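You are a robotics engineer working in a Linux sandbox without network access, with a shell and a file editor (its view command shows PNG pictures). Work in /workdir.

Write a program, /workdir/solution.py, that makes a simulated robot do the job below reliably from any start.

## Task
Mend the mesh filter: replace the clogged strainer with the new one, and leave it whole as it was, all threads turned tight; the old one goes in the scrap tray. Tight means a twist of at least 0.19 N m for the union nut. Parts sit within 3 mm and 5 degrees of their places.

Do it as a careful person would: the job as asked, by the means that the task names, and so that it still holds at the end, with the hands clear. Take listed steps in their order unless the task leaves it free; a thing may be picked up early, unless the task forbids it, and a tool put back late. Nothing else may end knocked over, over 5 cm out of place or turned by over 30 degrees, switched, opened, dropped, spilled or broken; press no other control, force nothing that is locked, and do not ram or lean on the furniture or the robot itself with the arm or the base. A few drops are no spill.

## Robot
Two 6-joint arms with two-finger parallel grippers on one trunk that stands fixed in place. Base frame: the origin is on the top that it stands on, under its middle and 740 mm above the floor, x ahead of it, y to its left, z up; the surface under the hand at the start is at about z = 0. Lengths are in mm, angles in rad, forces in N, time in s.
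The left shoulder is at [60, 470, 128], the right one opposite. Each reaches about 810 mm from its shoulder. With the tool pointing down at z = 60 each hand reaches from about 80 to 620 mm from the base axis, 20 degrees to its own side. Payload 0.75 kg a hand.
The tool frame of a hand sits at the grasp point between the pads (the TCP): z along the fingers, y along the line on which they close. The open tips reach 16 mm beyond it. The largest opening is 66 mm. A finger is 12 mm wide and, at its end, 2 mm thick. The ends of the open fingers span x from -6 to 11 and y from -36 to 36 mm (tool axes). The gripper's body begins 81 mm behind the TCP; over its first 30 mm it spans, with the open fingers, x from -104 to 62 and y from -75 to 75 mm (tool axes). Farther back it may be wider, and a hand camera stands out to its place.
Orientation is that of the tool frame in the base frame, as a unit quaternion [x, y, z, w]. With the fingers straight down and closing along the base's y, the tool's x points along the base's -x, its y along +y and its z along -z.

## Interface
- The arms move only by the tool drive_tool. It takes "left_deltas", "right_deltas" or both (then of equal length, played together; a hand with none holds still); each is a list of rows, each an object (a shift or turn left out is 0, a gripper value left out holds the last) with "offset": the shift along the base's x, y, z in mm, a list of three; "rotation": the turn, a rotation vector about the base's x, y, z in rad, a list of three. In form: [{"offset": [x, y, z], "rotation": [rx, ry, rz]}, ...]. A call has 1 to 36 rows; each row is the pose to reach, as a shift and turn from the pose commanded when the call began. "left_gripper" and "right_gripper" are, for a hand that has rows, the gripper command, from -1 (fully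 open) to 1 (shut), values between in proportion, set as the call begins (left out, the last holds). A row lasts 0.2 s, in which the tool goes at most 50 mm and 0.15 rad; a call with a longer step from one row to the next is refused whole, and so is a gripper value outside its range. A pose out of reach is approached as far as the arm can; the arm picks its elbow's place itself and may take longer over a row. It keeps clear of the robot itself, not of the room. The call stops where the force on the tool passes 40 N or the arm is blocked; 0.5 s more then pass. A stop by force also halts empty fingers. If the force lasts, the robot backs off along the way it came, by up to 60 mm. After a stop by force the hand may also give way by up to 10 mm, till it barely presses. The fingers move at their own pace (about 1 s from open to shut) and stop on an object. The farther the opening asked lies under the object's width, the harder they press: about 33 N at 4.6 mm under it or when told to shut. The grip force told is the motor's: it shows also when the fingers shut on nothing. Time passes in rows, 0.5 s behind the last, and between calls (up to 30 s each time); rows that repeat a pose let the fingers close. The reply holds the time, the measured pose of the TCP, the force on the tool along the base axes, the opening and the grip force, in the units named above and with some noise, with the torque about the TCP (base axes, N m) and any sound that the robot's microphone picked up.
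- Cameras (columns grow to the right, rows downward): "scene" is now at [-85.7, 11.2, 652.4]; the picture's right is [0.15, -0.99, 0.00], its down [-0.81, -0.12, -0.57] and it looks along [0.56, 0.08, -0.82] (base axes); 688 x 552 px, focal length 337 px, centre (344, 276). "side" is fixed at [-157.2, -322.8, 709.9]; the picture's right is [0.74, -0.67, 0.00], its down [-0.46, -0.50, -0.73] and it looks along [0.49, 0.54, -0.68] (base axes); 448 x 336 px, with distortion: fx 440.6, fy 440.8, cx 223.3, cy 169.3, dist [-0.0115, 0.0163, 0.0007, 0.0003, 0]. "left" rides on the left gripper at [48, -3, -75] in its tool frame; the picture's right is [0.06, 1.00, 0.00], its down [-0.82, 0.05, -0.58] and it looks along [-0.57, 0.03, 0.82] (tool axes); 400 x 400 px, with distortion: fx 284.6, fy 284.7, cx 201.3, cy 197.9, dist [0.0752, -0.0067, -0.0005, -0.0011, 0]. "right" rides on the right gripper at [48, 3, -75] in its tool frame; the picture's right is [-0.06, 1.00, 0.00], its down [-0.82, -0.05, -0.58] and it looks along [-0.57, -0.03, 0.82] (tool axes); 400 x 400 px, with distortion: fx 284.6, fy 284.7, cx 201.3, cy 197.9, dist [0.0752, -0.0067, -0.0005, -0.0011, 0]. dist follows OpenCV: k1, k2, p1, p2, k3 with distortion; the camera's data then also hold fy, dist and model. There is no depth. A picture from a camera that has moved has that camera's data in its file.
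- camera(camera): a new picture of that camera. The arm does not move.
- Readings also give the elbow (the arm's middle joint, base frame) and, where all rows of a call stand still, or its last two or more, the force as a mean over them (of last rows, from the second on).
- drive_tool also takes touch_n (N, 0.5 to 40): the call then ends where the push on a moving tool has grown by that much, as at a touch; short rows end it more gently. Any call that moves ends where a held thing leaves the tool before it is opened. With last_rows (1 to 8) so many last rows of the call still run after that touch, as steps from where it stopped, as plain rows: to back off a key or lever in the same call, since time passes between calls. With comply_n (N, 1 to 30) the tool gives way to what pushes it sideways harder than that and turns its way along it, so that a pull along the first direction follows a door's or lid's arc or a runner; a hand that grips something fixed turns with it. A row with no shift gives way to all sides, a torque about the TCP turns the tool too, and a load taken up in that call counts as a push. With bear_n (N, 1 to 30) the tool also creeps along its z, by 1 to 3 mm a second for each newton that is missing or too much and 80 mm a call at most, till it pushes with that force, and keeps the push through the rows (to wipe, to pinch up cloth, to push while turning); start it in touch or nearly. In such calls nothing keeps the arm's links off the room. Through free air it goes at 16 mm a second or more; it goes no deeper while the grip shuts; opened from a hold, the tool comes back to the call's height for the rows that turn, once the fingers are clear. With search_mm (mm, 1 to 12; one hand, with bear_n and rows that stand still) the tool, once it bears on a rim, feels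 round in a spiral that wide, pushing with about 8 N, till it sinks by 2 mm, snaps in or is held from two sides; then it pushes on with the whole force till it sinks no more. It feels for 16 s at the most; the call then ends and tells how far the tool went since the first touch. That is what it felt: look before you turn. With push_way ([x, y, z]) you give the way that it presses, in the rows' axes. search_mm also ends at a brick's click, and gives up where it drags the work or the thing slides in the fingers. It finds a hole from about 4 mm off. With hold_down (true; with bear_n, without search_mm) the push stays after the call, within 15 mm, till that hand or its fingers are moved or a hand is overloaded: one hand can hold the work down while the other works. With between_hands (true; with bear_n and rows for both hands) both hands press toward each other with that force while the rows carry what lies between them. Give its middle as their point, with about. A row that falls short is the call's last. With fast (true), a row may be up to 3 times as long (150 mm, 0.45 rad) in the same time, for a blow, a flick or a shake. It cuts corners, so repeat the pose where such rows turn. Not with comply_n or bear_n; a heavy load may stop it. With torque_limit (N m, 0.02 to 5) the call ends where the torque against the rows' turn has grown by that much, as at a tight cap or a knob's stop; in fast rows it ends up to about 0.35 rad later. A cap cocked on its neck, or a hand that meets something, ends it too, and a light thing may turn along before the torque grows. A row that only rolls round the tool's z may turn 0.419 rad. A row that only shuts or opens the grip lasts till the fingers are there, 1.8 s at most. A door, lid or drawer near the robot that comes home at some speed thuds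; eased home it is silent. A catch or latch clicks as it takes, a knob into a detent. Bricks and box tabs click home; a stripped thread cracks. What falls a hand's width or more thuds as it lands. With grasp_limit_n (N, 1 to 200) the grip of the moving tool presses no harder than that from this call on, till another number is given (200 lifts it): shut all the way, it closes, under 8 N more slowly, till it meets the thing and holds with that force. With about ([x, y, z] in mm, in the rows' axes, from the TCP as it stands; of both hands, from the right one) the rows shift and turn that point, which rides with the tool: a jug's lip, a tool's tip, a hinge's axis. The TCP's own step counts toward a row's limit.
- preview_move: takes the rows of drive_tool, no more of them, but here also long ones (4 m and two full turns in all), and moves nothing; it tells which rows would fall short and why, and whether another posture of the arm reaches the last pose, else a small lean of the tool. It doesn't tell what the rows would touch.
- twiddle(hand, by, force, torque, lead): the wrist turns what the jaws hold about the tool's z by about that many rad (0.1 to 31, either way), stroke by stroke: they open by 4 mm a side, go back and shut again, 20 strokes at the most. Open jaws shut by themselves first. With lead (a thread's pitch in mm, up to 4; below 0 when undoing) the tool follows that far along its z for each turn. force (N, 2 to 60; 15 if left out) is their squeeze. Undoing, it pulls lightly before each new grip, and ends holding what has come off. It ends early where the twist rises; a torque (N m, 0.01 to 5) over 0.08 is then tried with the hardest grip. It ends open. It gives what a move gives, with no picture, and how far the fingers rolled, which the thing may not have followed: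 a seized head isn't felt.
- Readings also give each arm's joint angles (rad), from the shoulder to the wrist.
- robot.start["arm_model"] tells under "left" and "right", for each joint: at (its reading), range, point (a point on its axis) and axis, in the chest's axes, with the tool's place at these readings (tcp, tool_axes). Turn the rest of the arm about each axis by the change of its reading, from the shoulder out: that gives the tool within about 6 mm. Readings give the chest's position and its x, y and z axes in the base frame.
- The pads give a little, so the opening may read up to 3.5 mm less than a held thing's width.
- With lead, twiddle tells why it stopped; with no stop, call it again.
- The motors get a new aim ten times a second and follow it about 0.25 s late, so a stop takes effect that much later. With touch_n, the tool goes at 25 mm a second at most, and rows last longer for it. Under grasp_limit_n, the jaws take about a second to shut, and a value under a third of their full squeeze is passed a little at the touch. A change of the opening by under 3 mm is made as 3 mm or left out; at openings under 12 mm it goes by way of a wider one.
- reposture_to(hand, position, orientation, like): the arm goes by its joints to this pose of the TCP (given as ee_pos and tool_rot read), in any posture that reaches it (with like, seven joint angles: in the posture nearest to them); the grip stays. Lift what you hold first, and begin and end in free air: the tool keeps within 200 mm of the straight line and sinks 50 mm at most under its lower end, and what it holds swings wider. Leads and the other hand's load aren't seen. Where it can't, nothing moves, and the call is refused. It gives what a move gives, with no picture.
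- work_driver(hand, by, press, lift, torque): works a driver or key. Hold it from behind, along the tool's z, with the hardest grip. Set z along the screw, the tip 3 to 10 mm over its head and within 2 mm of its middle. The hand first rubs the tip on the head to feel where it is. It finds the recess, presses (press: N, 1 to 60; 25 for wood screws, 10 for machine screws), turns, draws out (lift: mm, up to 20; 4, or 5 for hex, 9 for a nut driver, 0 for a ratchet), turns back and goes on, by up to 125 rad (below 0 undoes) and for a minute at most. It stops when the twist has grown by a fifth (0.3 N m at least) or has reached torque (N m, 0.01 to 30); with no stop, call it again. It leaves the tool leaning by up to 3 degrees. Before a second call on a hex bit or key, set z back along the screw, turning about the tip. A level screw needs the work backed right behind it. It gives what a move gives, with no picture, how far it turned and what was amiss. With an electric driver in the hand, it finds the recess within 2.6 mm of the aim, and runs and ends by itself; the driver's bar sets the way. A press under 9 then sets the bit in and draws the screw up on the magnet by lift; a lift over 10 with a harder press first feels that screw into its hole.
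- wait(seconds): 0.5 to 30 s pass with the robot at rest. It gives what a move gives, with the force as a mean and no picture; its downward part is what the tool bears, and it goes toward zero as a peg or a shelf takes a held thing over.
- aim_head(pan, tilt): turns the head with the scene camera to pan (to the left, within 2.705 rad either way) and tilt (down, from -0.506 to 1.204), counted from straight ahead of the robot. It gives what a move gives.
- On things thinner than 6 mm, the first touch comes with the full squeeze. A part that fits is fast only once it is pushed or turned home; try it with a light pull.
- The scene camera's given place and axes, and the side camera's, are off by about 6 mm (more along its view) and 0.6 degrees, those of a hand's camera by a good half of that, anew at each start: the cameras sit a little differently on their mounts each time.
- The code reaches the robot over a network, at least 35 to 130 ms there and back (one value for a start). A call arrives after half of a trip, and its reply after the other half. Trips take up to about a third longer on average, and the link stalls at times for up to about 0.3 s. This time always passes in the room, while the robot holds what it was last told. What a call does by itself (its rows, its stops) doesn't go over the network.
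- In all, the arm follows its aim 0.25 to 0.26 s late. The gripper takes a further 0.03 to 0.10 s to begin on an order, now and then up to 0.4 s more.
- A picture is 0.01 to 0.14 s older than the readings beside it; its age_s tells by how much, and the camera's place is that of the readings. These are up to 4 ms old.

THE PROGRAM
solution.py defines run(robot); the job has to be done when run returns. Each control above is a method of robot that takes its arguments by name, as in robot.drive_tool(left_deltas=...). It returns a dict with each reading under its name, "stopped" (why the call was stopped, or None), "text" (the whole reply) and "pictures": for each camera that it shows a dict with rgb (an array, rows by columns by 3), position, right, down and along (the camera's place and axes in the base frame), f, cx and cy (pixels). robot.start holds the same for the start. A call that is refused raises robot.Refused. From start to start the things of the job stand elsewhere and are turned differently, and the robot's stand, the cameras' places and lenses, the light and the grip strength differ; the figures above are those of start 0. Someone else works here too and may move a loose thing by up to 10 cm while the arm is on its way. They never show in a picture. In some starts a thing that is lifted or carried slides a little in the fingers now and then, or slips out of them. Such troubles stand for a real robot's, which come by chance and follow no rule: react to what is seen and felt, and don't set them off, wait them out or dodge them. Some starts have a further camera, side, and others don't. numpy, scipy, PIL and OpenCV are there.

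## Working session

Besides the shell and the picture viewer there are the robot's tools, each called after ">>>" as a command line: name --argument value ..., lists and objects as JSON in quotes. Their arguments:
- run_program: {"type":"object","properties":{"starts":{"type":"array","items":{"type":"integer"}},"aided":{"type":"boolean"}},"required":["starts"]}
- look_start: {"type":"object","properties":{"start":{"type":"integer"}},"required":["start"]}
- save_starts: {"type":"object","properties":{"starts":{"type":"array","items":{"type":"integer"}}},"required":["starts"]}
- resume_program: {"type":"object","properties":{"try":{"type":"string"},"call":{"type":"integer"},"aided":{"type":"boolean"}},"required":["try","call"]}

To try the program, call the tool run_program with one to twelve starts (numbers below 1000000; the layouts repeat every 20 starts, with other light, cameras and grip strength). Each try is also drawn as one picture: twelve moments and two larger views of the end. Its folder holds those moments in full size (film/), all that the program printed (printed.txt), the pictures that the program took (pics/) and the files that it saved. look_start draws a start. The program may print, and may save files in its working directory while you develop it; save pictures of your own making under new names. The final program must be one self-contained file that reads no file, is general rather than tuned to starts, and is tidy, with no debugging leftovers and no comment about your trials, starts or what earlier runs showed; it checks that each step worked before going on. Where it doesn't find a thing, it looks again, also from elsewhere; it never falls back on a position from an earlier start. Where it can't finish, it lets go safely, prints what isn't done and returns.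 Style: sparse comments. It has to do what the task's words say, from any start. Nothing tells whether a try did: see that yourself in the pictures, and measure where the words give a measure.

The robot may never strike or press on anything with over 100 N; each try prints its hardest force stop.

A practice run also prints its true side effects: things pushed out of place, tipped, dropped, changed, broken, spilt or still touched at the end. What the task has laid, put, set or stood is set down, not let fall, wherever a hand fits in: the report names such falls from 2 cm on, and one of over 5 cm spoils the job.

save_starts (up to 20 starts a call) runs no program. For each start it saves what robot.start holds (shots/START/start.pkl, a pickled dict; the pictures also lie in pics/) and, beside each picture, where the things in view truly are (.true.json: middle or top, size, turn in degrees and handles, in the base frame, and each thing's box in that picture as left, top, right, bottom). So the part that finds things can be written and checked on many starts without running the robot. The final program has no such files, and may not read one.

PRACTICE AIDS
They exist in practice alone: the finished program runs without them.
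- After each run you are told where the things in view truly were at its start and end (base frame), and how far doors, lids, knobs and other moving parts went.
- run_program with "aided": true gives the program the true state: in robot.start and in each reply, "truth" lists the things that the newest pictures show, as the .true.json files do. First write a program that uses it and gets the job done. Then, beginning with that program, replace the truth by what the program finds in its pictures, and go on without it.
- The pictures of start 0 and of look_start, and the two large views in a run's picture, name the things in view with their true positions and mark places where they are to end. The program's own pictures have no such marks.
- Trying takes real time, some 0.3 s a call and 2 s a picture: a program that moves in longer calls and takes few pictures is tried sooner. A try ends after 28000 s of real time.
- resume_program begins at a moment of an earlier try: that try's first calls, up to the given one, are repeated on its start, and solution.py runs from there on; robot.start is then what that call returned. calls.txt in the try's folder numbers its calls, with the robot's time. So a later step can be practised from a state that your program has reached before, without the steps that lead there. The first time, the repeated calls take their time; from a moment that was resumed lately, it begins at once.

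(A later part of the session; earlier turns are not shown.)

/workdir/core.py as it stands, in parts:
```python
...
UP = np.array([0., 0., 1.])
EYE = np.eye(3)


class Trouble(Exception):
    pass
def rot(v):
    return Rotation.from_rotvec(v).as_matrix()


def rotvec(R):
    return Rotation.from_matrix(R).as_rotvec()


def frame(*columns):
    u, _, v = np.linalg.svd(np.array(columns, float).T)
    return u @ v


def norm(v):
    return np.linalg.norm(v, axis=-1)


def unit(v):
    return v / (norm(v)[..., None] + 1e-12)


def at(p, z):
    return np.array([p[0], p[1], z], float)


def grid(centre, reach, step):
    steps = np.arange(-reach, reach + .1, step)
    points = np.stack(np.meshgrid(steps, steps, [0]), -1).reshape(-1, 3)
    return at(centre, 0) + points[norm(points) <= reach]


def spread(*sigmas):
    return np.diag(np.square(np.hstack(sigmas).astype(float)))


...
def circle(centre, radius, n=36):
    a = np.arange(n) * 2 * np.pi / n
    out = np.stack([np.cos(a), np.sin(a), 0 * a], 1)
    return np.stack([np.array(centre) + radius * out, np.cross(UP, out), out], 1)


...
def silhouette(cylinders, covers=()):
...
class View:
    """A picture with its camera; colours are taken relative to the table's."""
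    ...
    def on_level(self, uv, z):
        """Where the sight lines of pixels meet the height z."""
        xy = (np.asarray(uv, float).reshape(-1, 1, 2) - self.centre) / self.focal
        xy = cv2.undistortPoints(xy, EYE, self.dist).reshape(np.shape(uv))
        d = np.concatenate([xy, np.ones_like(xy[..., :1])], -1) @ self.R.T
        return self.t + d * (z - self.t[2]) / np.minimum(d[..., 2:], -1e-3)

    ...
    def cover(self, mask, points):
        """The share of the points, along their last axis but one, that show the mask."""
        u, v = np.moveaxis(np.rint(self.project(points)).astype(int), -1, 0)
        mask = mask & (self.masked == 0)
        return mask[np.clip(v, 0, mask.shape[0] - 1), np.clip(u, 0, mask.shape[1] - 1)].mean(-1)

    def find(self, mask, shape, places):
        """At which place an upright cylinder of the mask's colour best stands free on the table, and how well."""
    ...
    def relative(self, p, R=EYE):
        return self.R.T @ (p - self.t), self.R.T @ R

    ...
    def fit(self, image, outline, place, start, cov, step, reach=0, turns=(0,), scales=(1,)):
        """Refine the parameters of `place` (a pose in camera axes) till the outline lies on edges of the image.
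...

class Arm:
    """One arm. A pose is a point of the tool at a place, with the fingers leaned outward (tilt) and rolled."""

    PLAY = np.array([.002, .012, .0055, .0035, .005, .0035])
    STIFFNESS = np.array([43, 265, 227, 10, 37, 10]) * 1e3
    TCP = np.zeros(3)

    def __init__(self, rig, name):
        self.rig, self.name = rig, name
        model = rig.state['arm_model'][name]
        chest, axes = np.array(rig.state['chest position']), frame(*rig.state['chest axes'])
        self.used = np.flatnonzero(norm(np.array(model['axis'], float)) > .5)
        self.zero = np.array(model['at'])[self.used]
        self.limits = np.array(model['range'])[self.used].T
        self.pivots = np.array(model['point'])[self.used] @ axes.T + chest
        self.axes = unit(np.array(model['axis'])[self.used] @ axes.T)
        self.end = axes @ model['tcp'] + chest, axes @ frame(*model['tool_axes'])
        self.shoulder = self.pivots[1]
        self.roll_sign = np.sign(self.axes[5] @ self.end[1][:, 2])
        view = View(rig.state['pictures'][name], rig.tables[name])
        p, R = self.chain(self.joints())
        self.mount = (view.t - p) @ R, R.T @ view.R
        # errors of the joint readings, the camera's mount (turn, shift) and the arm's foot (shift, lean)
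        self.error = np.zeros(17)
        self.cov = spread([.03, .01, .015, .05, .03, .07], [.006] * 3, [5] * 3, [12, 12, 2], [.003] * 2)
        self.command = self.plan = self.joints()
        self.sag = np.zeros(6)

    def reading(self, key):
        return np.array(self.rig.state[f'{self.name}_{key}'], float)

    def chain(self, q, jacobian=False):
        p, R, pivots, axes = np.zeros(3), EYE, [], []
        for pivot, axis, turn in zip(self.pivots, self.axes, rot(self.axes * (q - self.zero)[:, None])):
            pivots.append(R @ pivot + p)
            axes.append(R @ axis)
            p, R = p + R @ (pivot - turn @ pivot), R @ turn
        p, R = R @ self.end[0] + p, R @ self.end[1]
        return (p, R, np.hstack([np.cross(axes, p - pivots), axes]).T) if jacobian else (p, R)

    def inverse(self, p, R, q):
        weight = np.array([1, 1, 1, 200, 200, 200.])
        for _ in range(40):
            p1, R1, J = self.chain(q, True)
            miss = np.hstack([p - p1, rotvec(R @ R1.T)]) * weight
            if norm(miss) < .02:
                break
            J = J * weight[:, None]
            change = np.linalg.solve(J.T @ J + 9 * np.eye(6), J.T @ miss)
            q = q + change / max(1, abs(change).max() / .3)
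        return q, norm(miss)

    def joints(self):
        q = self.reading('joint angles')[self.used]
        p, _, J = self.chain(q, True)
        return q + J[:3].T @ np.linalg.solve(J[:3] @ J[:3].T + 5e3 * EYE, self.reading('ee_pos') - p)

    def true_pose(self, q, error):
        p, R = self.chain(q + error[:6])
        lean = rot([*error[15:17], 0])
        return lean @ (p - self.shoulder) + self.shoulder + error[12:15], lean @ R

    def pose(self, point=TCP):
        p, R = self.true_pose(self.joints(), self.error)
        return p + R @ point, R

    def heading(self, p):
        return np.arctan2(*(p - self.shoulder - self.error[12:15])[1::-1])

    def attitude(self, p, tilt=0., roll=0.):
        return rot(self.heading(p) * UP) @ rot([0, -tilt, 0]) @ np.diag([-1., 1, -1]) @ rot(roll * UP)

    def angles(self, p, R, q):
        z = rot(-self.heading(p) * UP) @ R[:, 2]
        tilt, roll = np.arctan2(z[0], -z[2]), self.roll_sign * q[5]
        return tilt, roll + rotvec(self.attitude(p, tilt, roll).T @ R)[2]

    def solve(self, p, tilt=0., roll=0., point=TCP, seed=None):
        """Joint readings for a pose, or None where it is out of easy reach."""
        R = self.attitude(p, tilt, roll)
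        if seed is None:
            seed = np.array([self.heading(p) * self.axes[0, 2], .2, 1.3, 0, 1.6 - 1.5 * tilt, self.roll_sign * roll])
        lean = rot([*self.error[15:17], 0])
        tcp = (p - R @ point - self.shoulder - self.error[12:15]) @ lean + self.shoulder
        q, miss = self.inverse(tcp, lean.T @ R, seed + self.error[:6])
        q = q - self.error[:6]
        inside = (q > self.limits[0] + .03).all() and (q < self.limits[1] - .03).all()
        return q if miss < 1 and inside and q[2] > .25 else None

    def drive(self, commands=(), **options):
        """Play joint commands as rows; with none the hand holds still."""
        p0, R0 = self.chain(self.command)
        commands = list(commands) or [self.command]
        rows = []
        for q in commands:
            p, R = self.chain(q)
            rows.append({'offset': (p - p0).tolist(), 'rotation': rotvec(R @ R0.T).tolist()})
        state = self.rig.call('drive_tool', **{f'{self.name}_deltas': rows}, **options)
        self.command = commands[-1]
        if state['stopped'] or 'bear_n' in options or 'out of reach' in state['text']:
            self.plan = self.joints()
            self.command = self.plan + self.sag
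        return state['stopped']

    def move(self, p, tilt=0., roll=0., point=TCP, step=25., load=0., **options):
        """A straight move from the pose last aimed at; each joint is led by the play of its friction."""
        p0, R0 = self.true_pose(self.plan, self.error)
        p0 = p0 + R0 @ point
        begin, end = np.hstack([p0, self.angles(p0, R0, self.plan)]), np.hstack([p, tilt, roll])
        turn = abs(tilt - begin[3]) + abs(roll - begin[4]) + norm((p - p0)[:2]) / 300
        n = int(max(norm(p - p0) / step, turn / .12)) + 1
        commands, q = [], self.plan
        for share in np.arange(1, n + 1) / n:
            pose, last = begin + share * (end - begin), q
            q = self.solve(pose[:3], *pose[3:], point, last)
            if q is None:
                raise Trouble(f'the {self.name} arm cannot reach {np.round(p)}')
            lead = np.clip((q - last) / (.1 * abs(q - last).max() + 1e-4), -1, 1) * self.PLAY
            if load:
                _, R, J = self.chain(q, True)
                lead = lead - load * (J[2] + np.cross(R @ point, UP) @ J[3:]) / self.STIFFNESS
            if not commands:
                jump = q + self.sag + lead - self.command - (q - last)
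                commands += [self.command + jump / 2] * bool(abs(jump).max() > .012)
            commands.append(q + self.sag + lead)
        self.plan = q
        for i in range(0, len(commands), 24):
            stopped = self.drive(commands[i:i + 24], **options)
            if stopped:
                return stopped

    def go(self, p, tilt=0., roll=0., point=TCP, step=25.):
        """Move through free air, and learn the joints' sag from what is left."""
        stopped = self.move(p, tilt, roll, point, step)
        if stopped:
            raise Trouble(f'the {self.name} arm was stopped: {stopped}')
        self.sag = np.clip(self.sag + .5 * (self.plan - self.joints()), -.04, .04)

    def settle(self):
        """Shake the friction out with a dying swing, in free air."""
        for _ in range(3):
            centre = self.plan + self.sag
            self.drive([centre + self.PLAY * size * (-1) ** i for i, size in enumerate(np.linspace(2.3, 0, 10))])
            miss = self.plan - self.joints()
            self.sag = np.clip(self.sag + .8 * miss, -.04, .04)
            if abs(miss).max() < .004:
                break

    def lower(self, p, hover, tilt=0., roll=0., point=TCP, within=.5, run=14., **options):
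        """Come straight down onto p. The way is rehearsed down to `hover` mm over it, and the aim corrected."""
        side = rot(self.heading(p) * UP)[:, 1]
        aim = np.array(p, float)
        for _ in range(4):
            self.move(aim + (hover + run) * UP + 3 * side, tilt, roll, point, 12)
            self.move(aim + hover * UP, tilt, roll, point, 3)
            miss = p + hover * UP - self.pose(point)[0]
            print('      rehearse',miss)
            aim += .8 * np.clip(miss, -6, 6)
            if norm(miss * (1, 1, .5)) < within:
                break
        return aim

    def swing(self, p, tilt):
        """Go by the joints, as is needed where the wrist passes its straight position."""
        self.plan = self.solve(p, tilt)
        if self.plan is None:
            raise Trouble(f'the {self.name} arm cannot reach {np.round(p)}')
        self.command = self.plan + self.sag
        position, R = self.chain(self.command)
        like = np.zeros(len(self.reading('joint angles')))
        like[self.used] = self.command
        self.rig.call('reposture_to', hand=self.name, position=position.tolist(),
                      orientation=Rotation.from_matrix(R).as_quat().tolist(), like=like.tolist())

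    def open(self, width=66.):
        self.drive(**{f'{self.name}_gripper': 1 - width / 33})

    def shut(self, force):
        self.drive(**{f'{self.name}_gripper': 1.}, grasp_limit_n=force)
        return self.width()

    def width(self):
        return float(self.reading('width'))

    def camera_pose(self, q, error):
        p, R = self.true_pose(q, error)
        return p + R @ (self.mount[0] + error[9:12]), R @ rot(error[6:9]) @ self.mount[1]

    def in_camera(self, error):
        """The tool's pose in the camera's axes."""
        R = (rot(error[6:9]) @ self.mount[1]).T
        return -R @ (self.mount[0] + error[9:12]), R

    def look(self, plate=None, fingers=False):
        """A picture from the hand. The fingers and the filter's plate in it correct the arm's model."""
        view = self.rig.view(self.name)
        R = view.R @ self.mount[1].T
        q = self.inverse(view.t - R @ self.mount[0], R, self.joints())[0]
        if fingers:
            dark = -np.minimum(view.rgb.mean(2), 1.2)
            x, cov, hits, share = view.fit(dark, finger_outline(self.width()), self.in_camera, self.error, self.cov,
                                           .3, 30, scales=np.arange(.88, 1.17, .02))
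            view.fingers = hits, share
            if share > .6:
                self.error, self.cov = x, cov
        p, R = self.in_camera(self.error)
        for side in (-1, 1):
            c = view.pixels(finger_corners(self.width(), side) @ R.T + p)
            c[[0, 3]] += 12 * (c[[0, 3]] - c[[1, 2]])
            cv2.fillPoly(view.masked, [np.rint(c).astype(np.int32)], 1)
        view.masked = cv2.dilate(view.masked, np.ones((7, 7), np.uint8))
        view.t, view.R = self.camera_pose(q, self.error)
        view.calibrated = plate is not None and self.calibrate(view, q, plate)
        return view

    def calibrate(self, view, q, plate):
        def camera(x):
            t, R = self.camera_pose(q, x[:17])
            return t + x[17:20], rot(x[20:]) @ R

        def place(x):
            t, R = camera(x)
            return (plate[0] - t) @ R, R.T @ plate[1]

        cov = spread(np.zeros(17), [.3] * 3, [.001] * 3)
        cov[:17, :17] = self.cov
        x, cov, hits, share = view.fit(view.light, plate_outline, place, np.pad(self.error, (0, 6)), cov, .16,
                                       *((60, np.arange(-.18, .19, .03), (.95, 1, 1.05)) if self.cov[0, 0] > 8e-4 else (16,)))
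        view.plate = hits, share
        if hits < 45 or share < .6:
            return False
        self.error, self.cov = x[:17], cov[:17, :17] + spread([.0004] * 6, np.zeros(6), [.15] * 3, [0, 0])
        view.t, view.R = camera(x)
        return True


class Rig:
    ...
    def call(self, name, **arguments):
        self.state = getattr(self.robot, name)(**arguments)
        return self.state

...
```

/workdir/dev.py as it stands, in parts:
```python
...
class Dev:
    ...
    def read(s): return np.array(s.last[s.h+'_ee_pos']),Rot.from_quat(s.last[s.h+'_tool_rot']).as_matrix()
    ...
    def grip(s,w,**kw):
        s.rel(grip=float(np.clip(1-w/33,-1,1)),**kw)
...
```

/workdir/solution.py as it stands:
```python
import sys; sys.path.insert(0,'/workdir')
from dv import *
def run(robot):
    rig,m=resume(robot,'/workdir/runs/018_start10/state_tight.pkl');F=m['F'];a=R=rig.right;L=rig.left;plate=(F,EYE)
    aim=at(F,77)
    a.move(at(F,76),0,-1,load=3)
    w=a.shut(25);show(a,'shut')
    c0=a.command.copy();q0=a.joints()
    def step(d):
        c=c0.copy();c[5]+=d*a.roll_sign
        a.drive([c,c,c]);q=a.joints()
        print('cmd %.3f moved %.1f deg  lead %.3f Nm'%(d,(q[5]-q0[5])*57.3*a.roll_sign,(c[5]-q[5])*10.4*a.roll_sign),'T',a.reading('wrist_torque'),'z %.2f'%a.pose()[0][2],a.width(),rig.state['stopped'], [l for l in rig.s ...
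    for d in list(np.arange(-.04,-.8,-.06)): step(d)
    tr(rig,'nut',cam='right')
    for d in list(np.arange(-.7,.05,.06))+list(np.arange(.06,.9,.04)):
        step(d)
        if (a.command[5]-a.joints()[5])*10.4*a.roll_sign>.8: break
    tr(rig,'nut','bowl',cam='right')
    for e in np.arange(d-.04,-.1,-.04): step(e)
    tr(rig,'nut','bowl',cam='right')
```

```bash
cd /workdir && cp core.py core_v1.py && python3 - <<'E'
s=open('core.py').read()
a=s.index("class Arm:")
head=s[:a]
arm='''class Arm:
    """One arm. Its moves bring `point`, given in tool axes, to a place, with the fingers leaned outward by `tilt`
    and turned by `roll`."""

    PLAY = np.array([.002, .012, .0055, .0035, .005, .0035])
    STIFFNESS = np.array([43, 265, 227, 10, 37, 10]) * 1e3

    def __init__(self, rig, name):
        self.rig, self.name = rig, name
        model = rig.state['arm_model'][name]
        chest, axes = np.array(rig.state['chest position']), frame(*rig.state['chest axes'])
        self.used = np.flatnonzero(norm(np.array(model['axis'], float)) > .5)
        self.zero = np.array(model['at'])[self.used]
        self.limits = np.array(model['range'])[self.used].T
        self.pivots = np.array(model['point'])[self.used] @ axes.T + chest
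        self.axes = unit(np.array(model['axis'])[self.used] @ axes.T)
        self.end = axes @ model['tcp'] + chest, axes @ frame(*model['tool_axes'])
        self.shoulder = self.pivots[1]
        self.roll_sign = np.sign(self.axes[5] @ self.end[1][:, 2])
        view = View(rig.state['pictures'][name], rig.tables[name])
        p, R = self.chain(self.joints())
        self.mount = (view.t - p) @ R, R.T @ view.R
        # errors of the joint readings, the camera's mount (turn, shift) and the arm's foot (shift, lean)
        self.error = np.zeros(17)
        self.cov = spread([.03, .01, .015, .05, .03, .07], [.006] * 3, [5] * 3, [12, 12, 2], [.003] * 2)
        self.command = self.plan = self.joints()
        self.sag = np.zeros(6)
        self.point, self.tilt, self.roll = TIP, 0., 0.

    def reading(self, key):
        return np.array(self.rig.state[f'{self.name}_{key}'], float)

    def chain(self, q, jacobian=False):
        p, R, pivots, axes = np.zeros(3), EYE, [], []
        for pivot, axis, turn in zip(self.pivots, self.axes, rot(self.axes * (q - self.zero)[:, None])):
            pivots.append(R @ pivot + p)
            axes.append(R @ axis)
            p, R = p + R @ (pivot - turn @ pivot), R @ turn
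        p, R = R @ self.end[0] + p, R @ self.end[1]
        return (p, R, np.hstack([np.cross(axes, p - pivots), axes]).T) if jacobian else (p, R)

    def inverse(self, p, R, q):
        weight = np.array([1, 1, 1, 200, 200, 200.])
        for _ in range(40):
            p1, R1, J = self.chain(q, True)
            miss = np.hstack([p - p1, rotvec(R @ R1.T)]) * weight
            if norm(miss) < .02:
                break
            J = J * weight[:, None]
            change = np.linalg.solve(J.T @ J + 9 * np.eye(6), J.T @ miss)
            q = q + change / max(1, abs(change).max() / .3)
        return q, norm(miss)

    def joints(self):
        q = self.reading('joint angles')[self.used]
        p, _, J = self.chain(q, True)
        return q + J[:3].T @ np.linalg.solve(J[:3] @ J[:3].T + 5e3 * EYE, self.reading('ee_pos') - p)

    def true_pose(self, q, error):
        p, R = self.chain(q + error[:6])
        lean = rot([*error[15:17], 0])
        return lean @ (p - self.shoulder) + self.shoulder + error[12:15], lean @ R

    def pose(self, q=None):
        p, R = self.true_pose(self.joints() if q is None else q, self.error)
        return p + R @ self.point, R

    def place(self):
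        return self.pose()[0]

    def heading(self, p):
        return np.arctan2(*(p - self.shoulder - self.error[12:15])[1::-1])

    def attitude(self, p, tilt, roll):
        return rot(self.heading(p) * UP) @ rot([0, -tilt, 0]) @ np.diag([-1., 1, -1]) @ rot(roll * UP)

    def angles(self, q):
        p, R = self.pose(q)
        z = rot(-self.heading(p) * UP) @ R[:, 2]
        tilt, roll = np.arctan2(z[0], -z[2]), self.roll_sign * q[5]
        return tilt, roll + rotvec(self.attitude(p, tilt, roll).T @ R)[2]

    def solve(self, p, tilt, roll, seed=None, bend=.4):
        """Joint readings for a pose, or None where the elbow would be bent by less than `bend`."""
        R = self.attitude(p, tilt, roll)
        if seed is None:
            seed = np.array([self.heading(p) * self.axes[0, 2], .2, 1.3, 0, 1.6 - 1.5 * tilt, self.roll_sign * roll])
        lean = rot([*self.error[15:17], 0])
        tcp = (p - R @ self.point - self.shoulder - self.error[12:15]) @ lean + self.shoulder
        q, miss = self.inverse(tcp, lean.T @ R, seed + self.error[:6])
        q = q - self.error[:6]
        inside = (q > self.limits[0] + .03).all() and (q < self.limits[1] - .03).all()
        return q if miss < 1 and inside and q[2] > bend else None

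    def lean(self, places, least=0.):
        """Choose the smallest tilt with which all the places are in easy reach."""
        for tilt in np.arange(least, 1.1, .05):
            if all(self.solve(p, tilt, self.roll, bend=.7) is not None for p in places):
                self.tilt = tilt
                return
        raise Trouble(f'the {self.name} arm cannot reach {np.round(places)}')

    def drive(self, commands=(), **options):
        """Play joint commands as rows; with none the hand holds still."""
        p0, R0 = self.chain(self.command)
        commands = list(commands) or [self.command]
        rows = []
        for q in commands:
            p, R = self.chain(q)
            rows.append({'offset': (p - p0).tolist(), 'rotation': rotvec(R @ R0.T).tolist()})
        state = self.rig.call('drive_tool', **{f'{self.name}_deltas': rows}, **options)
        self.command = commands[-1]
        if state['stopped'] or 'out of reach' in state['text']:
            self.plan = self.joints()
            self.command = self.plan + self.sag
        return state['stopped']

    def move(self, p, step=3., load=0., **options):
        """A straight move from the pose last aimed at, pushing down with `load`; joints are led by their friction."""
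        begin = np.hstack([self.pose(self.plan)[0], self.angles(self.plan)])
        way = np.hstack([p, self.tilt, self.roll]) - begin
        n = int(max(norm(way[:3]) / step, (abs(way[3:]).sum() + norm(way[:2]) / 300) / .12)) + 1
        commands, q = [], self.plan
        for share in np.arange(1, n + 1) / n:
            pose, last = begin + share * way, q
            q = self.solve(pose[:3], *pose[3:], last)
            if q is None:
                raise Trouble(f'the {self.name} arm cannot reach {np.round(p)}')
            lead = np.clip((q - last) / (.1 * abs(q - last).max() + 1e-4), -1, 1) * self.PLAY
            _, R, J = self.chain(q, True)
            commands.append(q + self.sag + lead - load * (J[2] + np.cross(R @ self.point, UP) @ J[3:]) / self.STIFFNESS)
        jump = commands[0] - self.command
        commands = [self.command + jump / 2] * bool(abs(jump).max() > .012) + commands
        self.plan = q
        for i in range(0, len(commands), 36):
            stopped = self.drive(commands[i:i + 36], **options)
            if stopped:
                return stopped
        LOG.append((self.name, q, self.joints(), self.command, lead, load, self.width()))  #D

    def go(self, p, step=25.):
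        """Move through free air, and learn the joints' sag from what is left."""
        stopped = self.move(p, step)
        if stopped:
            raise Trouble(f'the {self.name} arm was stopped: {stopped}')
        self.sag = np.clip(self.sag + .5 * (self.plan - self.joints()), -.05, .05)

    def travel(self, p, height, step=25.):
        """Go up to the height, across and down."""
        here = self.pose(self.plan)[0]
        if norm((p - here)[:2]) > 10:
            if here[2] < height - 5:
                self.go(at(here, height), step)
            if p[2] < height - 5:
                self.go(at(p, height), step)
        self.go(p, step)

    def settle(self):
        """Shake the friction out with a dying swing, in free air."""
        for _ in range(3):
            centre = self.plan + self.sag
            self.drive([centre + self.PLAY * size * (-1) ** i for i, size in enumerate(np.linspace(2.3, 0, 10))])
            miss = self.plan - self.joints()
            self.sag = np.clip(self.sag + .8 * miss, -.05, .05)
            if abs(miss).max() < .004:
                break

    def rehearse(self, p, hover, within=.6, bias=0.):
        """Come straight down to `hover` mm over p till that ends where it should. Returns what to add to the aim."""
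        side = rot(self.heading(p) * UP)[:, 1]
        for gain in (.8, .6, .5, .4):
            self.move(p + bias + (hover + 10) * UP + 1.5 * side, 10)
            self.move(p + bias + hover * UP)
            miss = p + hover * UP - self.place()
            log('      rehearse', miss)  #D
            if norm(miss * (1, 1, .4)) < within:
                break
            bias = bias + gain * np.clip(miss, -5, 5)
        return bias

    def press(self, p, force):
        """Push straight down over p from the height at hand; returns the height reached."""
        z = self.place()[2]
        above = self.solve(at(p, z + 1), self.tilt, self.roll, self.plan)
        self.plan = self.plan if above is None else above
        self.move(at(p, z - 1), 1.5, force)
        show(self, f'press {force}')  #D
        return self.place()[2]

    def swing(self, p):
        """Go by the joints, as is needed where the wrist passes its straight position."""
        q = self.solve(p, self.tilt, self.roll)
        if q is None:
            raise Trouble(f'the {self.name} arm cannot reach {np.round(p)}')
        self.plan, self.command = q, q + self.sag
        position, R = self.chain(self.command)
        like = np.zeros(len(self.reading('joint angles')))
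        like[self.used] = self.command
        self.rig.call('reposture_to', hand=self.name, position=position.tolist(),
                      orientation=Rotation.from_matrix(R).as_quat().tolist(), like=like.tolist())

    def open(self, width=66.):
        self.drive(**{f'{self.name}_gripper': 1 - width / 33})

    def shut(self, force=60):
        self.drive(**{f'{self.name}_gripper': 1.}, grasp_limit_n=force)
        return self.width()

    def width(self):
        return float(self.reading('width'))

    def upright(self):
        """The tool's axes in which a thing stands upright at the present tilt, as columns."""
        return self.attitude(self.shoulder + (500, 0, 0), self.tilt, self.roll).T

'''
tail=s[s.index("    def camera_pose(self, q, error):"):]
tail=tail.replace("            view.fingers = hits, share\n","            log('   fingers', hits, share)  #D\n").replace("        view.plate = hits, share\n","        log('   plate', hits, share, self.true_pose(q, x[:17])[0] - self.true_pose(q, self.error)[0])  #D\n")
head=head.replace("EYE = np.eye(3)\n","EYE = np.eye(3)\nTCP = np.zeros(3)\nTIP = np.array([3.8, 0, 15.5])  # middle of the fingers' ends, in tool axes\n")
open('core.py','w').write(head+arm+tail)
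E
cat > job.py <<'E'


# Heights over the table when the filter is whole, and sizes of its parts.
SEAT, RIM, STRAINER_TOP, PLUG_FLANGE, COLLAR = 50., 58., 112., 115., 143.5
LENGTH, SPIGOT = 62., 8.
ON_NIPPLE = 77.  # height of the TCP when the palm rests on the bowl's nipple
STRAINER = [(0, 7, 13), (7, 55, 12.4), (55, 62, 13)]
SLEEVE = [(18, 84, 23)]
NUT = [(0, 18, 29)]
PLUG = [(8, 11, 13.7), (11, 25, 6.4)]
TIGHT = .33
STROKE = 2.
OVER_FILTER, OVER_PARTS = 185., 145.
PALM = np.array([3.8, 0, 5.])


class Job:
    def __init__(self, robot):
        self.rig = Rig(robot)
        self.arms = [self.rig.left, self.rig.right]
        self.head = self.rig.state['head pan, tilt']
        self.taken = {}

    def steps(self):
        return [('find the parts', self.survey),
                ('undo the union nut', self.unscrew),
                ('set the bowl aside', self.park_bowl),
                ('take out the clogged strainer', self.pull_strainer),
                ('lay the clogged strainer in the tray', self.scrap_strainer),
                ('fit the new strainer and the plug', self.fit_strainer),
                ('put the bowl back', self.return_bowl),
                ('tighten the union nut', self.screw)]

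    # Looking

    def overviews(self):
        """Pictures of the whole table, each from elsewhere."""
        yield self.rig.view('scene')
        for arm in self.arms:
            self.stand_by(arm)
        for pan, tilt in ((0, 0), (.4, 0), (-.4, 0), (0, -.3)):
            self.rig.call('aim_head', pan=self.head[0] + pan, tilt=self.head[1] + tilt)
            view = self.rig.view('scene')
            self.rig.call('aim_head', pan=self.head[0], tilt=self.head[1])
            yield view
        if 'side' in self.rig.tables:
            yield self.rig.view('side')

    def search(self, name, finder):
        for view in self.overviews():
            found = finder(view)
            if found is not None:
                log('search', name, found)  #D
                return found
        raise Trouble(f'the {name} is not to be seen')

    def off_plate(self, places):
        """How far places lie from the filter's plate."""
        return norm(np.maximum(abs((places - self.filter) @ self.plate[1])[..., :2] - (45, 85), 0))

    def table(self, step, clear=10):
        places = grid(self.filter, 480, step)
        keep = (self.off_plate(places) > clear) & (norm(places) > 75) & (places[:, 0] > -20)
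        for arm in self.arms:
            keep &= norm((places - arm.shoulder)[:, :2]) > 130
        return places[keep]

    def find_plate(self, view):
        _, _, stats, centres = cv2.connectedComponentsWithStats((view.blue > .1).astype(np.uint8))
        best, found = 30, None
        for k in 1 + np.argsort(-stats[1:, 4])[:8]:
            p = view.on_level(centres[k], 85)[:2]
            for yaw in np.arange(12) * np.pi / 12 if stats[k, 4] > 40 and norm(p) < 700 else ():
                x, _, hits, share = view.fit(view.light, plate_outline, lambda x: view.relative(at(x, 0), rot(x[2] * UP)),
                                             [*p, yaw], spread(15, 15, .3), .16, 6, (-.1, 0, .1))
                if hits * share > best and share > .55 and norm(x[:2] - p) < 20:
                    best, found = hits * share, (at(x, 0), rot(x[2] * UP))
        return found

    def find_tray(self, view):
        p, score = view.find(view.grey, (4, 20, 48, 58), self.table(8, 45))
        for _ in range(4):
            places = grid(p, 100, 4)
            share = view.cover(view.grey, places[:, None] + 15 * UP) * (self.off_plate(places) > 10)
            p = share @ places / (share.sum() + 1e-9)
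        return p if score > .72 else None

    def find_strainer(self, view, places=None):
        p, score = view.find(view.grey & (view.blue < 0), (0, LENGTH, 13, 7), self.table(4) if places is None else places)
        log('   strainer', p, score)  #D
        return p if score > .68 else None

    def find_bowl(self, view, places=None):
        p, score = view.find(view.grey, (20, 84, 23, 14), self.table(5, 25) if places is None else places)
        blue = view.cover(view.blue > 0, circle(at(p, 84), 21.5)[:, 0])
        log('   bowl', p, score, blue)  #D
        return p if score > .6 and blue > .4 else None

    def free_spot(self, near, room):
        """The nearest bare spot of table with that much room, in easy reach of the arms."""
        def finder(view):
            places = self.table(10, room)
            places = places[(norm(places) > 130) & (places[:, 0] > 90) & (places[:, 0] < self.filter[0] + 20)]
            for p, distance in self.taken.values():
                places = places[norm(places - p) > distance + room]
            reach = norm((places - self.turner.shoulder)[:, :2])
            places = places[(reach > 290) & (reach < 520)]
            places = places[view.cover(view.wood, places[:, None] + grid(TCP, room, 8)) > .9]
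            return places[norm(places - near).argmin()] if len(places) else None
        return self.search('free spot', finder)

    def outline_at(self, view, image, cylinders, p, step, covers=(), sigmas=(4, 4, .01)):
        """Where an upright thing near p stands by its outline, or None."""
        x, _, hits, share = view.fit(image, silhouette(cylinders, covers), view.relative, p, spread(*sigmas), step, 8)
        log('   outline', x, hits, share)  #D
        return x if hits > 20 and share > .6 else None

    def pinpoint(self, arm, name, finder, measure, middle):
        """Find a loose thing, and measure its place with the hand's camera from close by."""
        point, p = arm.point, None
        for _ in range(5):
            p = self.search(name, finder) if p is None else p
            arm.travel(at(p, OVER_PARTS), OVER_PARTS)
            arm.point = np.array([8., 0, 170 - middle])
            arm.go(at(p, middle))
            arm.point = point
            view = arm.look()
            view.masked |= cv2.dilate((view.red > .45 * view.rgb[..., 0]).astype(np.uint8), np.ones((5, 5), np.uint8))
            aimed, p = p, finder(view, grid(p, 60, 2))
            p = p if p is None else measure(view, p)
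            if p is not None and norm(p - aimed) < 20:
                return p
        raise Trouble(f'the {name} could not be made out')

    # Moving

    def stand_by(self, arm):
        here = arm.place()
        arm.travel(np.array([330, np.copysign(400, arm.shoulder[1]), 240]), max(OVER_FILTER, min(here[2], 240)), 35)

    def calibrate(self, arm):
        """Learn the arm's errors from views of the filter's plate."""
        good, target = 0, at(self.filter, 20)
        for lean, roll in [(0, 0), (.35, 0), (0, 2.4), (0, -1.5), (0, 0), (.2, .8), (.3, -.7), (0, 0)]:
            arm.point, arm.roll = np.array([-20, 0, 215.]), roll
            arm.lean([target], .35)
            arm.tilt += lean
            arm.go(target, 35)
            good += arm.look(self.plate, fingers=good < 3).calibrated
            if good >= 5 and not roll:
                break
        arm.point, arm.roll = TIP, 0.
        if good < 4:
            raise Trouble(f'the {arm.name} hand does not see the filter well')

    def pinch(self, arm, foot, height):
        """Take a thing that stands at `foot` by its knob, which begins at the height given."""
        arm.open(26)
        p = at(foot, height + 5 * np.sin(arm.tilt))
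        bias = arm.rehearse(p, 4, 1)
        arm.move(p + bias)
        held = 11 < arm.shut() < 14.5
        show(arm, 'pinch')  #D
        if held:
            p, R = arm.pose()
            arm.tilt = arm.angles(arm.joints())[0]
            arm.point = TIP + (foot - p) @ R * (1, 0, 1)
        else:
            self.let_go(arm)
        return held

    def let_go(self, arm, width=28):
        arm.open(width)
        arm.point = TIP
        arm.go(arm.place() + 30 * UP, 8)

    def feel_in(self, arm, mouth, spacing, rings=2):
        """Lower the held part into a mouth; where it lands on the rim, try again a little aside."""
        bias = 0
        for ring in range(rings + 1):
            for aside in circle(TCP, ring * spacing, max(1, 6 * ring))[:, 0]:
                bias = arm.rehearse(mouth + aside, 3, bias=bias)
                arm.move(mouth + aside + bias - 3 * UP, 2, 2)
                show(arm, f'feel {aside}')  #D
                if arm.place()[2] < mouth[2] - 2.2:
                    return mouth + aside + bias
        return None

    # The job

    def survey(self):
        for arm in self.arms:
            self.stand_by(arm)
        self.plate = self.search('filter', self.find_plate)
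        self.filter = self.plate[0]
        self.taken['tray'] = self.search('tray', self.find_tray), 90
        self.taken['strainer'] = self.search('new strainer', self.find_strainer), 45
        self.arms.sort(key=lambda arm: norm(arm.shoulder - self.taken['strainer'][0]) - norm(arm.shoulder - self.taken['tray'][0]))
        self.fitter, self.helper = self.arms
        farther = norm(self.fitter.shoulder - self.filter) - norm(self.helper.shoulder - self.filter)
        self.turner = self.helper if farther > 40 else self.fitter
        for arm in self.arms:
            if arm is not self.turner:
                self.calibrate(arm)
                self.stand_by(arm)
        self.calibrate(self.turner)

    def over_nut(self, roll):
        arm = self.turner
        arm.point, arm.tilt, arm.roll = TCP, 0., 0.
        arm.open()
        arm.travel(at(self.filter, OVER_FILTER), OVER_FILTER + 15)
        arm.roll = roll
        arm.go(at(self.filter, 155))
        arm.settle()
        arm.look(self.plate)
        arm.move(at(self.filter, ON_NIPPLE + 14), 10)
        arm.move(at(self.filter, ON_NIPPLE + 5))

    def take_nut(self, roll, force):
        arm = self.turner
        if abs(arm.roll - roll) > .01 or arm.width() < 64:
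            arm.open()
            arm.roll = roll
            arm.move(at(self.filter, arm.place()[2] + 1))
        for load in (4, 7, 10):
            if arm.press(self.filter, load) < ON_NIPPLE + .8:
                break
        held = 54 < arm.shut(force) < 60
        show(arm, 'nut')  #D
        return held

    def turn_nut(self, roll, **options):
        """Roll the hand and follow the thread. Returns the angle through which it kept its grip."""
        arm = self.turner
        before = arm.angles(arm.joints())[1]
        rise, arm.roll = (arm.roll - roll) / np.pi, roll
        stopped = arm.move(at(self.filter, arm.place()[2] + rise), load=4, **options)
        if stopped:
            arm.roll = arm.angles(arm.joints())[1]
        show(arm, 'turned')  #D
        return abs(arm.angles(arm.joints())[1] - before) * (arm.width() > 54), stopped

    def leave_nut(self):
        arm = self.turner
        arm.open()
        arm.move(at(self.filter, OVER_FILTER), 10)
        arm.roll = 0.
        arm.go(at(self.filter, OVER_FILTER))
        arm.point = TIP

    def unscrew(self):
        arm, turned = self.turner, 0
        self.over_nut(STROKE)
        for stroke in range(14):
            if self.take_nut(STROKE, 25 if stroke < 8 else 33):
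                turned += self.turn_nut(-STROKE)[0]
            if turned > 20 and arm.width() > 54:
                z = arm.place()[2]
                arm.move(at(self.filter, z + 7))
                free = arm.place()[2] > z + 4 and arm.width() > 54
                show(arm, f'lift {free}')  #D
                arm.move(at(self.filter, z))
                if free:
                    return self.leave_nut()
        raise Trouble('the union nut does not come free')

    def set_down(self, arm, spot):
        arm.travel(at(spot, 20), OVER_PARTS, 15)
        arm.move(at(spot, 2))
        for _ in range(4):
            z = arm.place()[2]
            if arm.press(spot, 4) > z - .6:
                break

    def park_bowl(self):
        arm = self.turner
        self.taken['strainer'] = self.search('new strainer', self.find_strainer), 45
        spot = self.free_spot(self.filter + 130 * unit(at(arm.shoulder - self.filter, 0)), 55)
        arm.lean([at(p, OVER_PARTS + 110) for p in (self.filter, spot)], .1)
        arm.travel(at(self.filter, 180), OVER_FILTER)
        arm.settle()
        arm.look(self.plate)
        if not any(self.pinch(arm, at(self.filter, SEAT), COLLAR) for _ in range(3)):
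            raise Trouble('the bowl could not be gripped')
        arm.move(at(self.filter, SEAT + 15))
        arm.move(at(self.filter, OVER_PARTS), 6)
        held(arm, 'bowl')  #D
        if arm.width() < 6:
            raise Trouble('the bowl slipped')
        self.set_down(arm, spot)
        held(arm, 'bowl')  #D
        self.let_go(arm)
        self.taken['bowl'] = spot, 40
        if arm is not self.fitter:
            self.stand_by(arm)

    def pull_strainer(self):
        arm, helper = self.fitter, self.helper
        spot = self.free_spot(np.array([200, np.copysign(50, arm.shoulder[1]), 0]), 35)
        arm.lean([at(self.filter, OVER_PARTS + 80), at(spot, 300), at(self.taken['strainer'][0], OVER_PARTS + 80)], .2)
        arm.travel(at(self.filter, 165), OVER_FILTER)
        arm.settle()
        arm.look(self.plate)
        if not any(self.pinch(arm, at(self.filter, SEAT), PLUG_FLANGE + .7) for _ in range(3)):
            raise Trouble('the plug could not be gripped')
        arm.move(at(self.filter, SEAT + 15))
        arm.travel(at(spot, 170), OVER_PARTS, 15)
        held(arm, 'plug', 'clog')  #D
        middle = arm.place() + LENGTH / 2 * UP
        back = -rot(helper.heading(middle) * UP)[:, 0]
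        helper.point, helper.tilt = PALM, 0.
        helper.open()
        helper.go(at(helper.shoulder - 290 * back, 230), 35)
        helper.tilt = np.pi / 2
        helper.swing(at(helper.shoulder - 400 * back, middle[2]))
        helper.go(middle + 50 * back)
        helper.settle()
        helper.go(middle, 10)
        if not 22 < helper.shut() < 27:
            raise Trouble('the clogged strainer did not come out')
        arm.point = arm.point + (LENGTH - SPIGOT) * arm.upright()[:, 2]
        plug, gap = arm.place(), arm.place()[2] - helper.place()[2]
        for force in (0, 5, 10, 15, 20, 25):
            if force:
                helper.move(middle, load=force)
            arm.move(plug + 16 * UP, load=-force)
            show(arm, f'pull {force}'), show(helper)  #D
            if arm.place()[2] - helper.place()[2] > gap + 11:
                break
        else:
            raise Trouble('the plug does not come out of the clogged strainer')
        arm.go(plug + 35 * UP, 10)
        held(arm, 'plug', 'clog')  #D
        helper.go(at(helper.shoulder - 400 * back, middle[2]))
        helper.tilt = 0.
        helper.swing(at(helper.shoulder - 290 * back, 200))

    def scrap_strainer(self):
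        arm = self.helper
        for _ in range(4):
            self.stand_by(arm)
            tray = self.search('tray', self.find_tray)
            arm.travel(at(tray, 60), OVER_PARTS)
            view = arm.look()
            floor = view.cover(view.grey, circle(at(tray, 4), 35)[:, 0]) / max(view.cover(view.light > -9, circle(at(tray, 4), 35)[:, 0]), .1)
            log('floor', floor)  #D
            if floor > .55:
                break
        else:
            raise Trouble('the tray does not stay in its place')
        if arm.width() < 20:
            raise Trouble('the clogged strainer slipped')
        arm.move(at(tray, 20), 8)
        arm.press(tray, 4)
        self.let_go(arm, 42)
        self.stand_by(arm)
        self.taken['tray'] = tray, 90

    def fit_strainer(self):
        arm = self.fitter
        p = self.pinpoint(arm, 'new strainer', self.find_strainer,
                          lambda view, p: self.outline_at(view, view.pale, STRAINER, p, .3), LENGTH / 2)
        arm.go(at(p, LENGTH + 25))
        arm.settle()
        held(arm, 'plug', 'new')  #D
        aim = self.feel_in(arm, at(p, LENGTH), 1.5, 1)
        if aim is None:
            raise Trouble('the plug does not enter the new strainer')
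        for force in (7, 12, 18, 23):
            z = arm.press(aim, force)
        if z > LENGTH - SPIGOT + 1.5:
            raise Trouble('the plug does not go home')
        arm.press(aim, 0)
        arm.point = TIP
        here, R = arm.pose()
        arm.point = TIP + (p - here) @ R * (1, 0, 1)
        arm.move(at(p, 15))
        arm.travel(at(self.filter, RIM + 25), OVER_PARTS, 15)
        arm.settle()
        held(arm, 'plug', 'new')  #D
        aim = self.feel_in(arm, at(self.filter, RIM), 1.8)
        if aim is None:
            raise Trouble('the new strainer does not enter its seat')
        for force in (4, 10, 16):
            z = arm.press(aim, force)
        if z > SEAT + 1.5:
            raise Trouble('the new strainer does not go home')
        arm.press(aim, 0)
        self.let_go(arm)
        tr(self.rig, 'plug', 'new', cam=arm.name)  #D
        if arm is not self.turner:
            self.stand_by(arm)

    def return_bowl(self):
        arm = self.turner
        arm.lean([at(p, OVER_PARTS + 110) for p in (self.filter, self.taken['bowl'][0])], .1)
        p = self.pinpoint(arm, 'bowl', self.find_bowl,
                          lambda view, p: self.outline_at(view, view.blue, SLEEVE, p, .8), 70)
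        arm.go(at(p, 130))
        arm.settle()
        if not self.pinch(arm, p, COLLAR - SEAT):
            raise Trouble('the bowl could not be gripped')
        arm.move(at(p, 15))
        arm.travel(at(self.filter, OVER_PARTS), OVER_PARTS, 15)
        held(arm, 'bowl')  #D
        bias = arm.rehearse(at(self.filter, PLUG_FLANGE), 15, 1)
        if arm.move(at(self.filter, RIM + 12) + bias, 4, touch_n=14):
            raise Trouble('the bowl does not pass over the plug')
        aim = self.feel_in(arm, at(self.filter, RIM), 1.5)
        if aim is None:
            raise Trouble('the bowl does not enter its seat')
        for force in (4, 8):
            z = arm.press(aim, force)
        if z > SEAT + 1.5:
            raise Trouble('the bowl does not go home')
        arm.press(aim, 0)
        self.let_go(arm)
        tr(self.rig, 'bowl', 'nut', 'sleeve', cam=arm.name)  #D

    def twist(self, turn):
        """Roll on by a little and read the torque at rest."""
        arm = self.turner
        command = arm.command + np.eye(6)[5] * turn * arm.roll_sign
        arm.plan = arm.plan + command - arm.command
        arm.roll += turn
        arm.drive([command] * 3)
        log('   twist', arm.reading('wrist_torque')[2], arm.angles(arm.joints())[1], arm.width())  #D
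        return arm.reading('wrist_torque')[2]

    def screw(self):
        arm, turned = self.turner, 0
        self.over_nut(-STROKE - .15)
        friction = np.mean([self.twist(.05) for _ in range(3)])
        for _ in range(12):
            if not self.take_nut(-STROKE, 16):
                continue
            angle, stopped = self.turn_nut(STROKE, torque_limit=.25)
            turned += angle
            if stopped and self.take_nut(0., 27):
                last = 0
                for _ in range(14):
                    last, before = self.twist(.05), last
                    if (last + before) / 2 > friction + TIGHT:
                        log('turned', turned)  #D
                        self.leave_nut()
                        view = arm.look(self.plate)
                        p = self.outline_at(view, view.blue, SLEEVE, at(self.filter, 48), .8, sigmas=(1, 1, 3))
                        tr(self.rig, 'bowl', 'nut', 'sleeve')  #D
                        return
        raise Trouble('the union nut does not come tight')


def run(robot):
    robot = Spy(robot)  #D
    job = Job(robot)
    steps = job.steps()
    job, steps = maybe_resume(job, steps, robot)  #D
    try:
        while steps:
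            keep(job, steps[0][0])  #D
            steps[0][1]()
            steps.pop(0)
    except (Trouble, robot.Refused) as trouble:
        print(f'Stopped: {trouble}. Not done:', '; '.join(name for name, _ in steps))
        trace(job)  #D
    for arm in job.arms:
        job.stand_by(arm)
    finish(job)  #D
E
cat > devpart.py <<'E'
import pickle, traceback, time, os
np.set_printoptions(precision=2, suppress=True, linewidth=200)
LOG = []
RESUME = None
def log(*a): print(*[round(float(x), 2) if isinstance(x, (float, np.floating)) else x for x in a])
class Spy:
    def __init__(s, robot): s.r = robot; s.start = robot.start; s.Refused = robot.Refused; s.n = 0; s.truth = robot.start.get('truth'); s.t0 = time.time()
    def __getattr__(s, k):
        f = getattr(s.r, k)
        def g(**kw):
            o = f(**kw); s.n += 1
            if 'truth' in o: s.truth = o['truth']
            t = [l for l in o['text'].split('\n') if not l.startswith(('left_', 'right_', 'time', 'chest', 'head', 'force stops so', 'stops so far')) and 'joints allow' not in l]
            if k != 'camera' and t: print('   #', s.n, k, *t)
            return o
        return g
def show(a, tag=''):
    q = a.joints()
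    log(a.rig.robot.n, tag, a.name[0], a.place(), 'tilt', np.array(a.angles(q)) - (a.tilt, 0), 'F', a.reading('force'), 'Tz', a.reading('wrist_torque')[2], 'w', a.width())
def tr(rig, *names, cam=None):
    if cam: rig.view(cam)
    for t in rig.robot.truth or []:
        if any(n in t['name'] for n in names): print('      true', t['name'], t.get('centre'), 'yaw', t.get('yaw'), 'tilt', t.get('tilt'), t.get('foot_top_z'))
def held(a, *names):
    v = a.look(); show(a, 'held'); tr(a.rig, *names)
    VIEWS.append((a.rig.robot.n, names, a.name, v.rgb.astype(np.float16), v.t, v.R, v.masked, a.pose(), a.point, a.tilt, a.upright(), a.rig.robot.truth))
VIEWS = []
def keep(job, tag):
    r = job.rig.robot; print('=====', tag, 'call', r.n, 'time', job.rig.state['time'], 'real %.0f' % (time.time() - r.t0))
    d = {k: (('arm', v.name) if isinstance(v, Arm) else [a.name for a in v] if k == 'arms' else v) for k, v in vars(job).items() if k != 'rig'}
    arms = {a.name: {k: v for k, v in vars(a).items() if k != 'rig'} for a in job.arms}
    pickle.dump(dict(job=d, arms=arms, tables=job.rig.tables, n=r.n, tag=tag, start={k: v for k, v in r.start.items()}), open(f'state_{r.n}.pkl', 'wb'))
def maybe_resume(job, steps, robot):
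    if not RESUME: return job, steps
    d = pickle.load(open(RESUME, 'rb')); robot.n = d['n']; rig = job.rig; rig.tables = d['tables']
    for n, v in d['arms'].items(): vars(getattr(rig, n)).update(v)
    for k, v in d['job'].items():
        setattr(job, k, [getattr(rig, n) for n in v] if k == 'arms' else getattr(rig, v[1]) if isinstance(v, tuple) and isinstance(v[0], str) else v)
    rig.call('wait', seconds=.5)
    return job, steps[[s[0] for s in steps].index(d['tag']):]
def trace(job): print(traceback.format_exc()[-900:]); [show(a, 'end') for a in job.arms]; tr(job.rig, '', cam='scene')
def finish(job):
    pickle.dump(LOG, open('log.pkl', 'wb')); pickle.dump(VIEWS, open('views.pkl', 'wb'))
    print('===== end call', job.rig.robot.n, 'real %.0f' % (time.time() - job.rig.robot.t0))
E
cat > build.py <<'E'
"""python3 build.py dev [state.pkl] | final"""
import sys,re
src=open('/workdir/core.py').read()+open('/workdir/job.py').read()
if sys.argv[1]=='final':
    out=''.join(l for l in src.splitlines(True) if not l.rstrip().endswith('#D'))
else:
    dev=open('/workdir/devpart.py').read()
    if len(sys.argv)>2:
        dev=dev.replace('RESUME = None',f'RESUME = {sys.argv[2]!r}')
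        src=src.replace("    robot = Spy(robot)  #D\n","    robot = Spy(robot); robot.start = pickle.load(open(RESUME, 'rb'))['start']\n")
    out=src+'\n\n'+dev
    open('/workdir/lib.py','w').write(out)
open('/workdir/solution.py','w').write(out)
compile(out,'solution.py','exec')
E
python3 build.py dev; python3 -c "
import pickle;d=pickle.load(open('shots/0/start.pkl','rb'));print(list(d), d.get('head pan, tilt'))"
```

```text
['stopped', 'text', 'time', 'left_ee_pos', 'left_tool_rot', 'left_force', 'left_wrist_torque', 'left_width', 'left_finger_force', 'left_joint angles', 'left_elbow', 'right_ee_pos', 'right_tool_rot', 'right_force', 'right_wrist_torque', 'right_width', 'right_finger_force', 'right_joint angles', 'right_elbow', 'chest position', 'chest axes', 'head pan, tilt', 'pictures', 'arm_model'] [0.15, 0.965]
```

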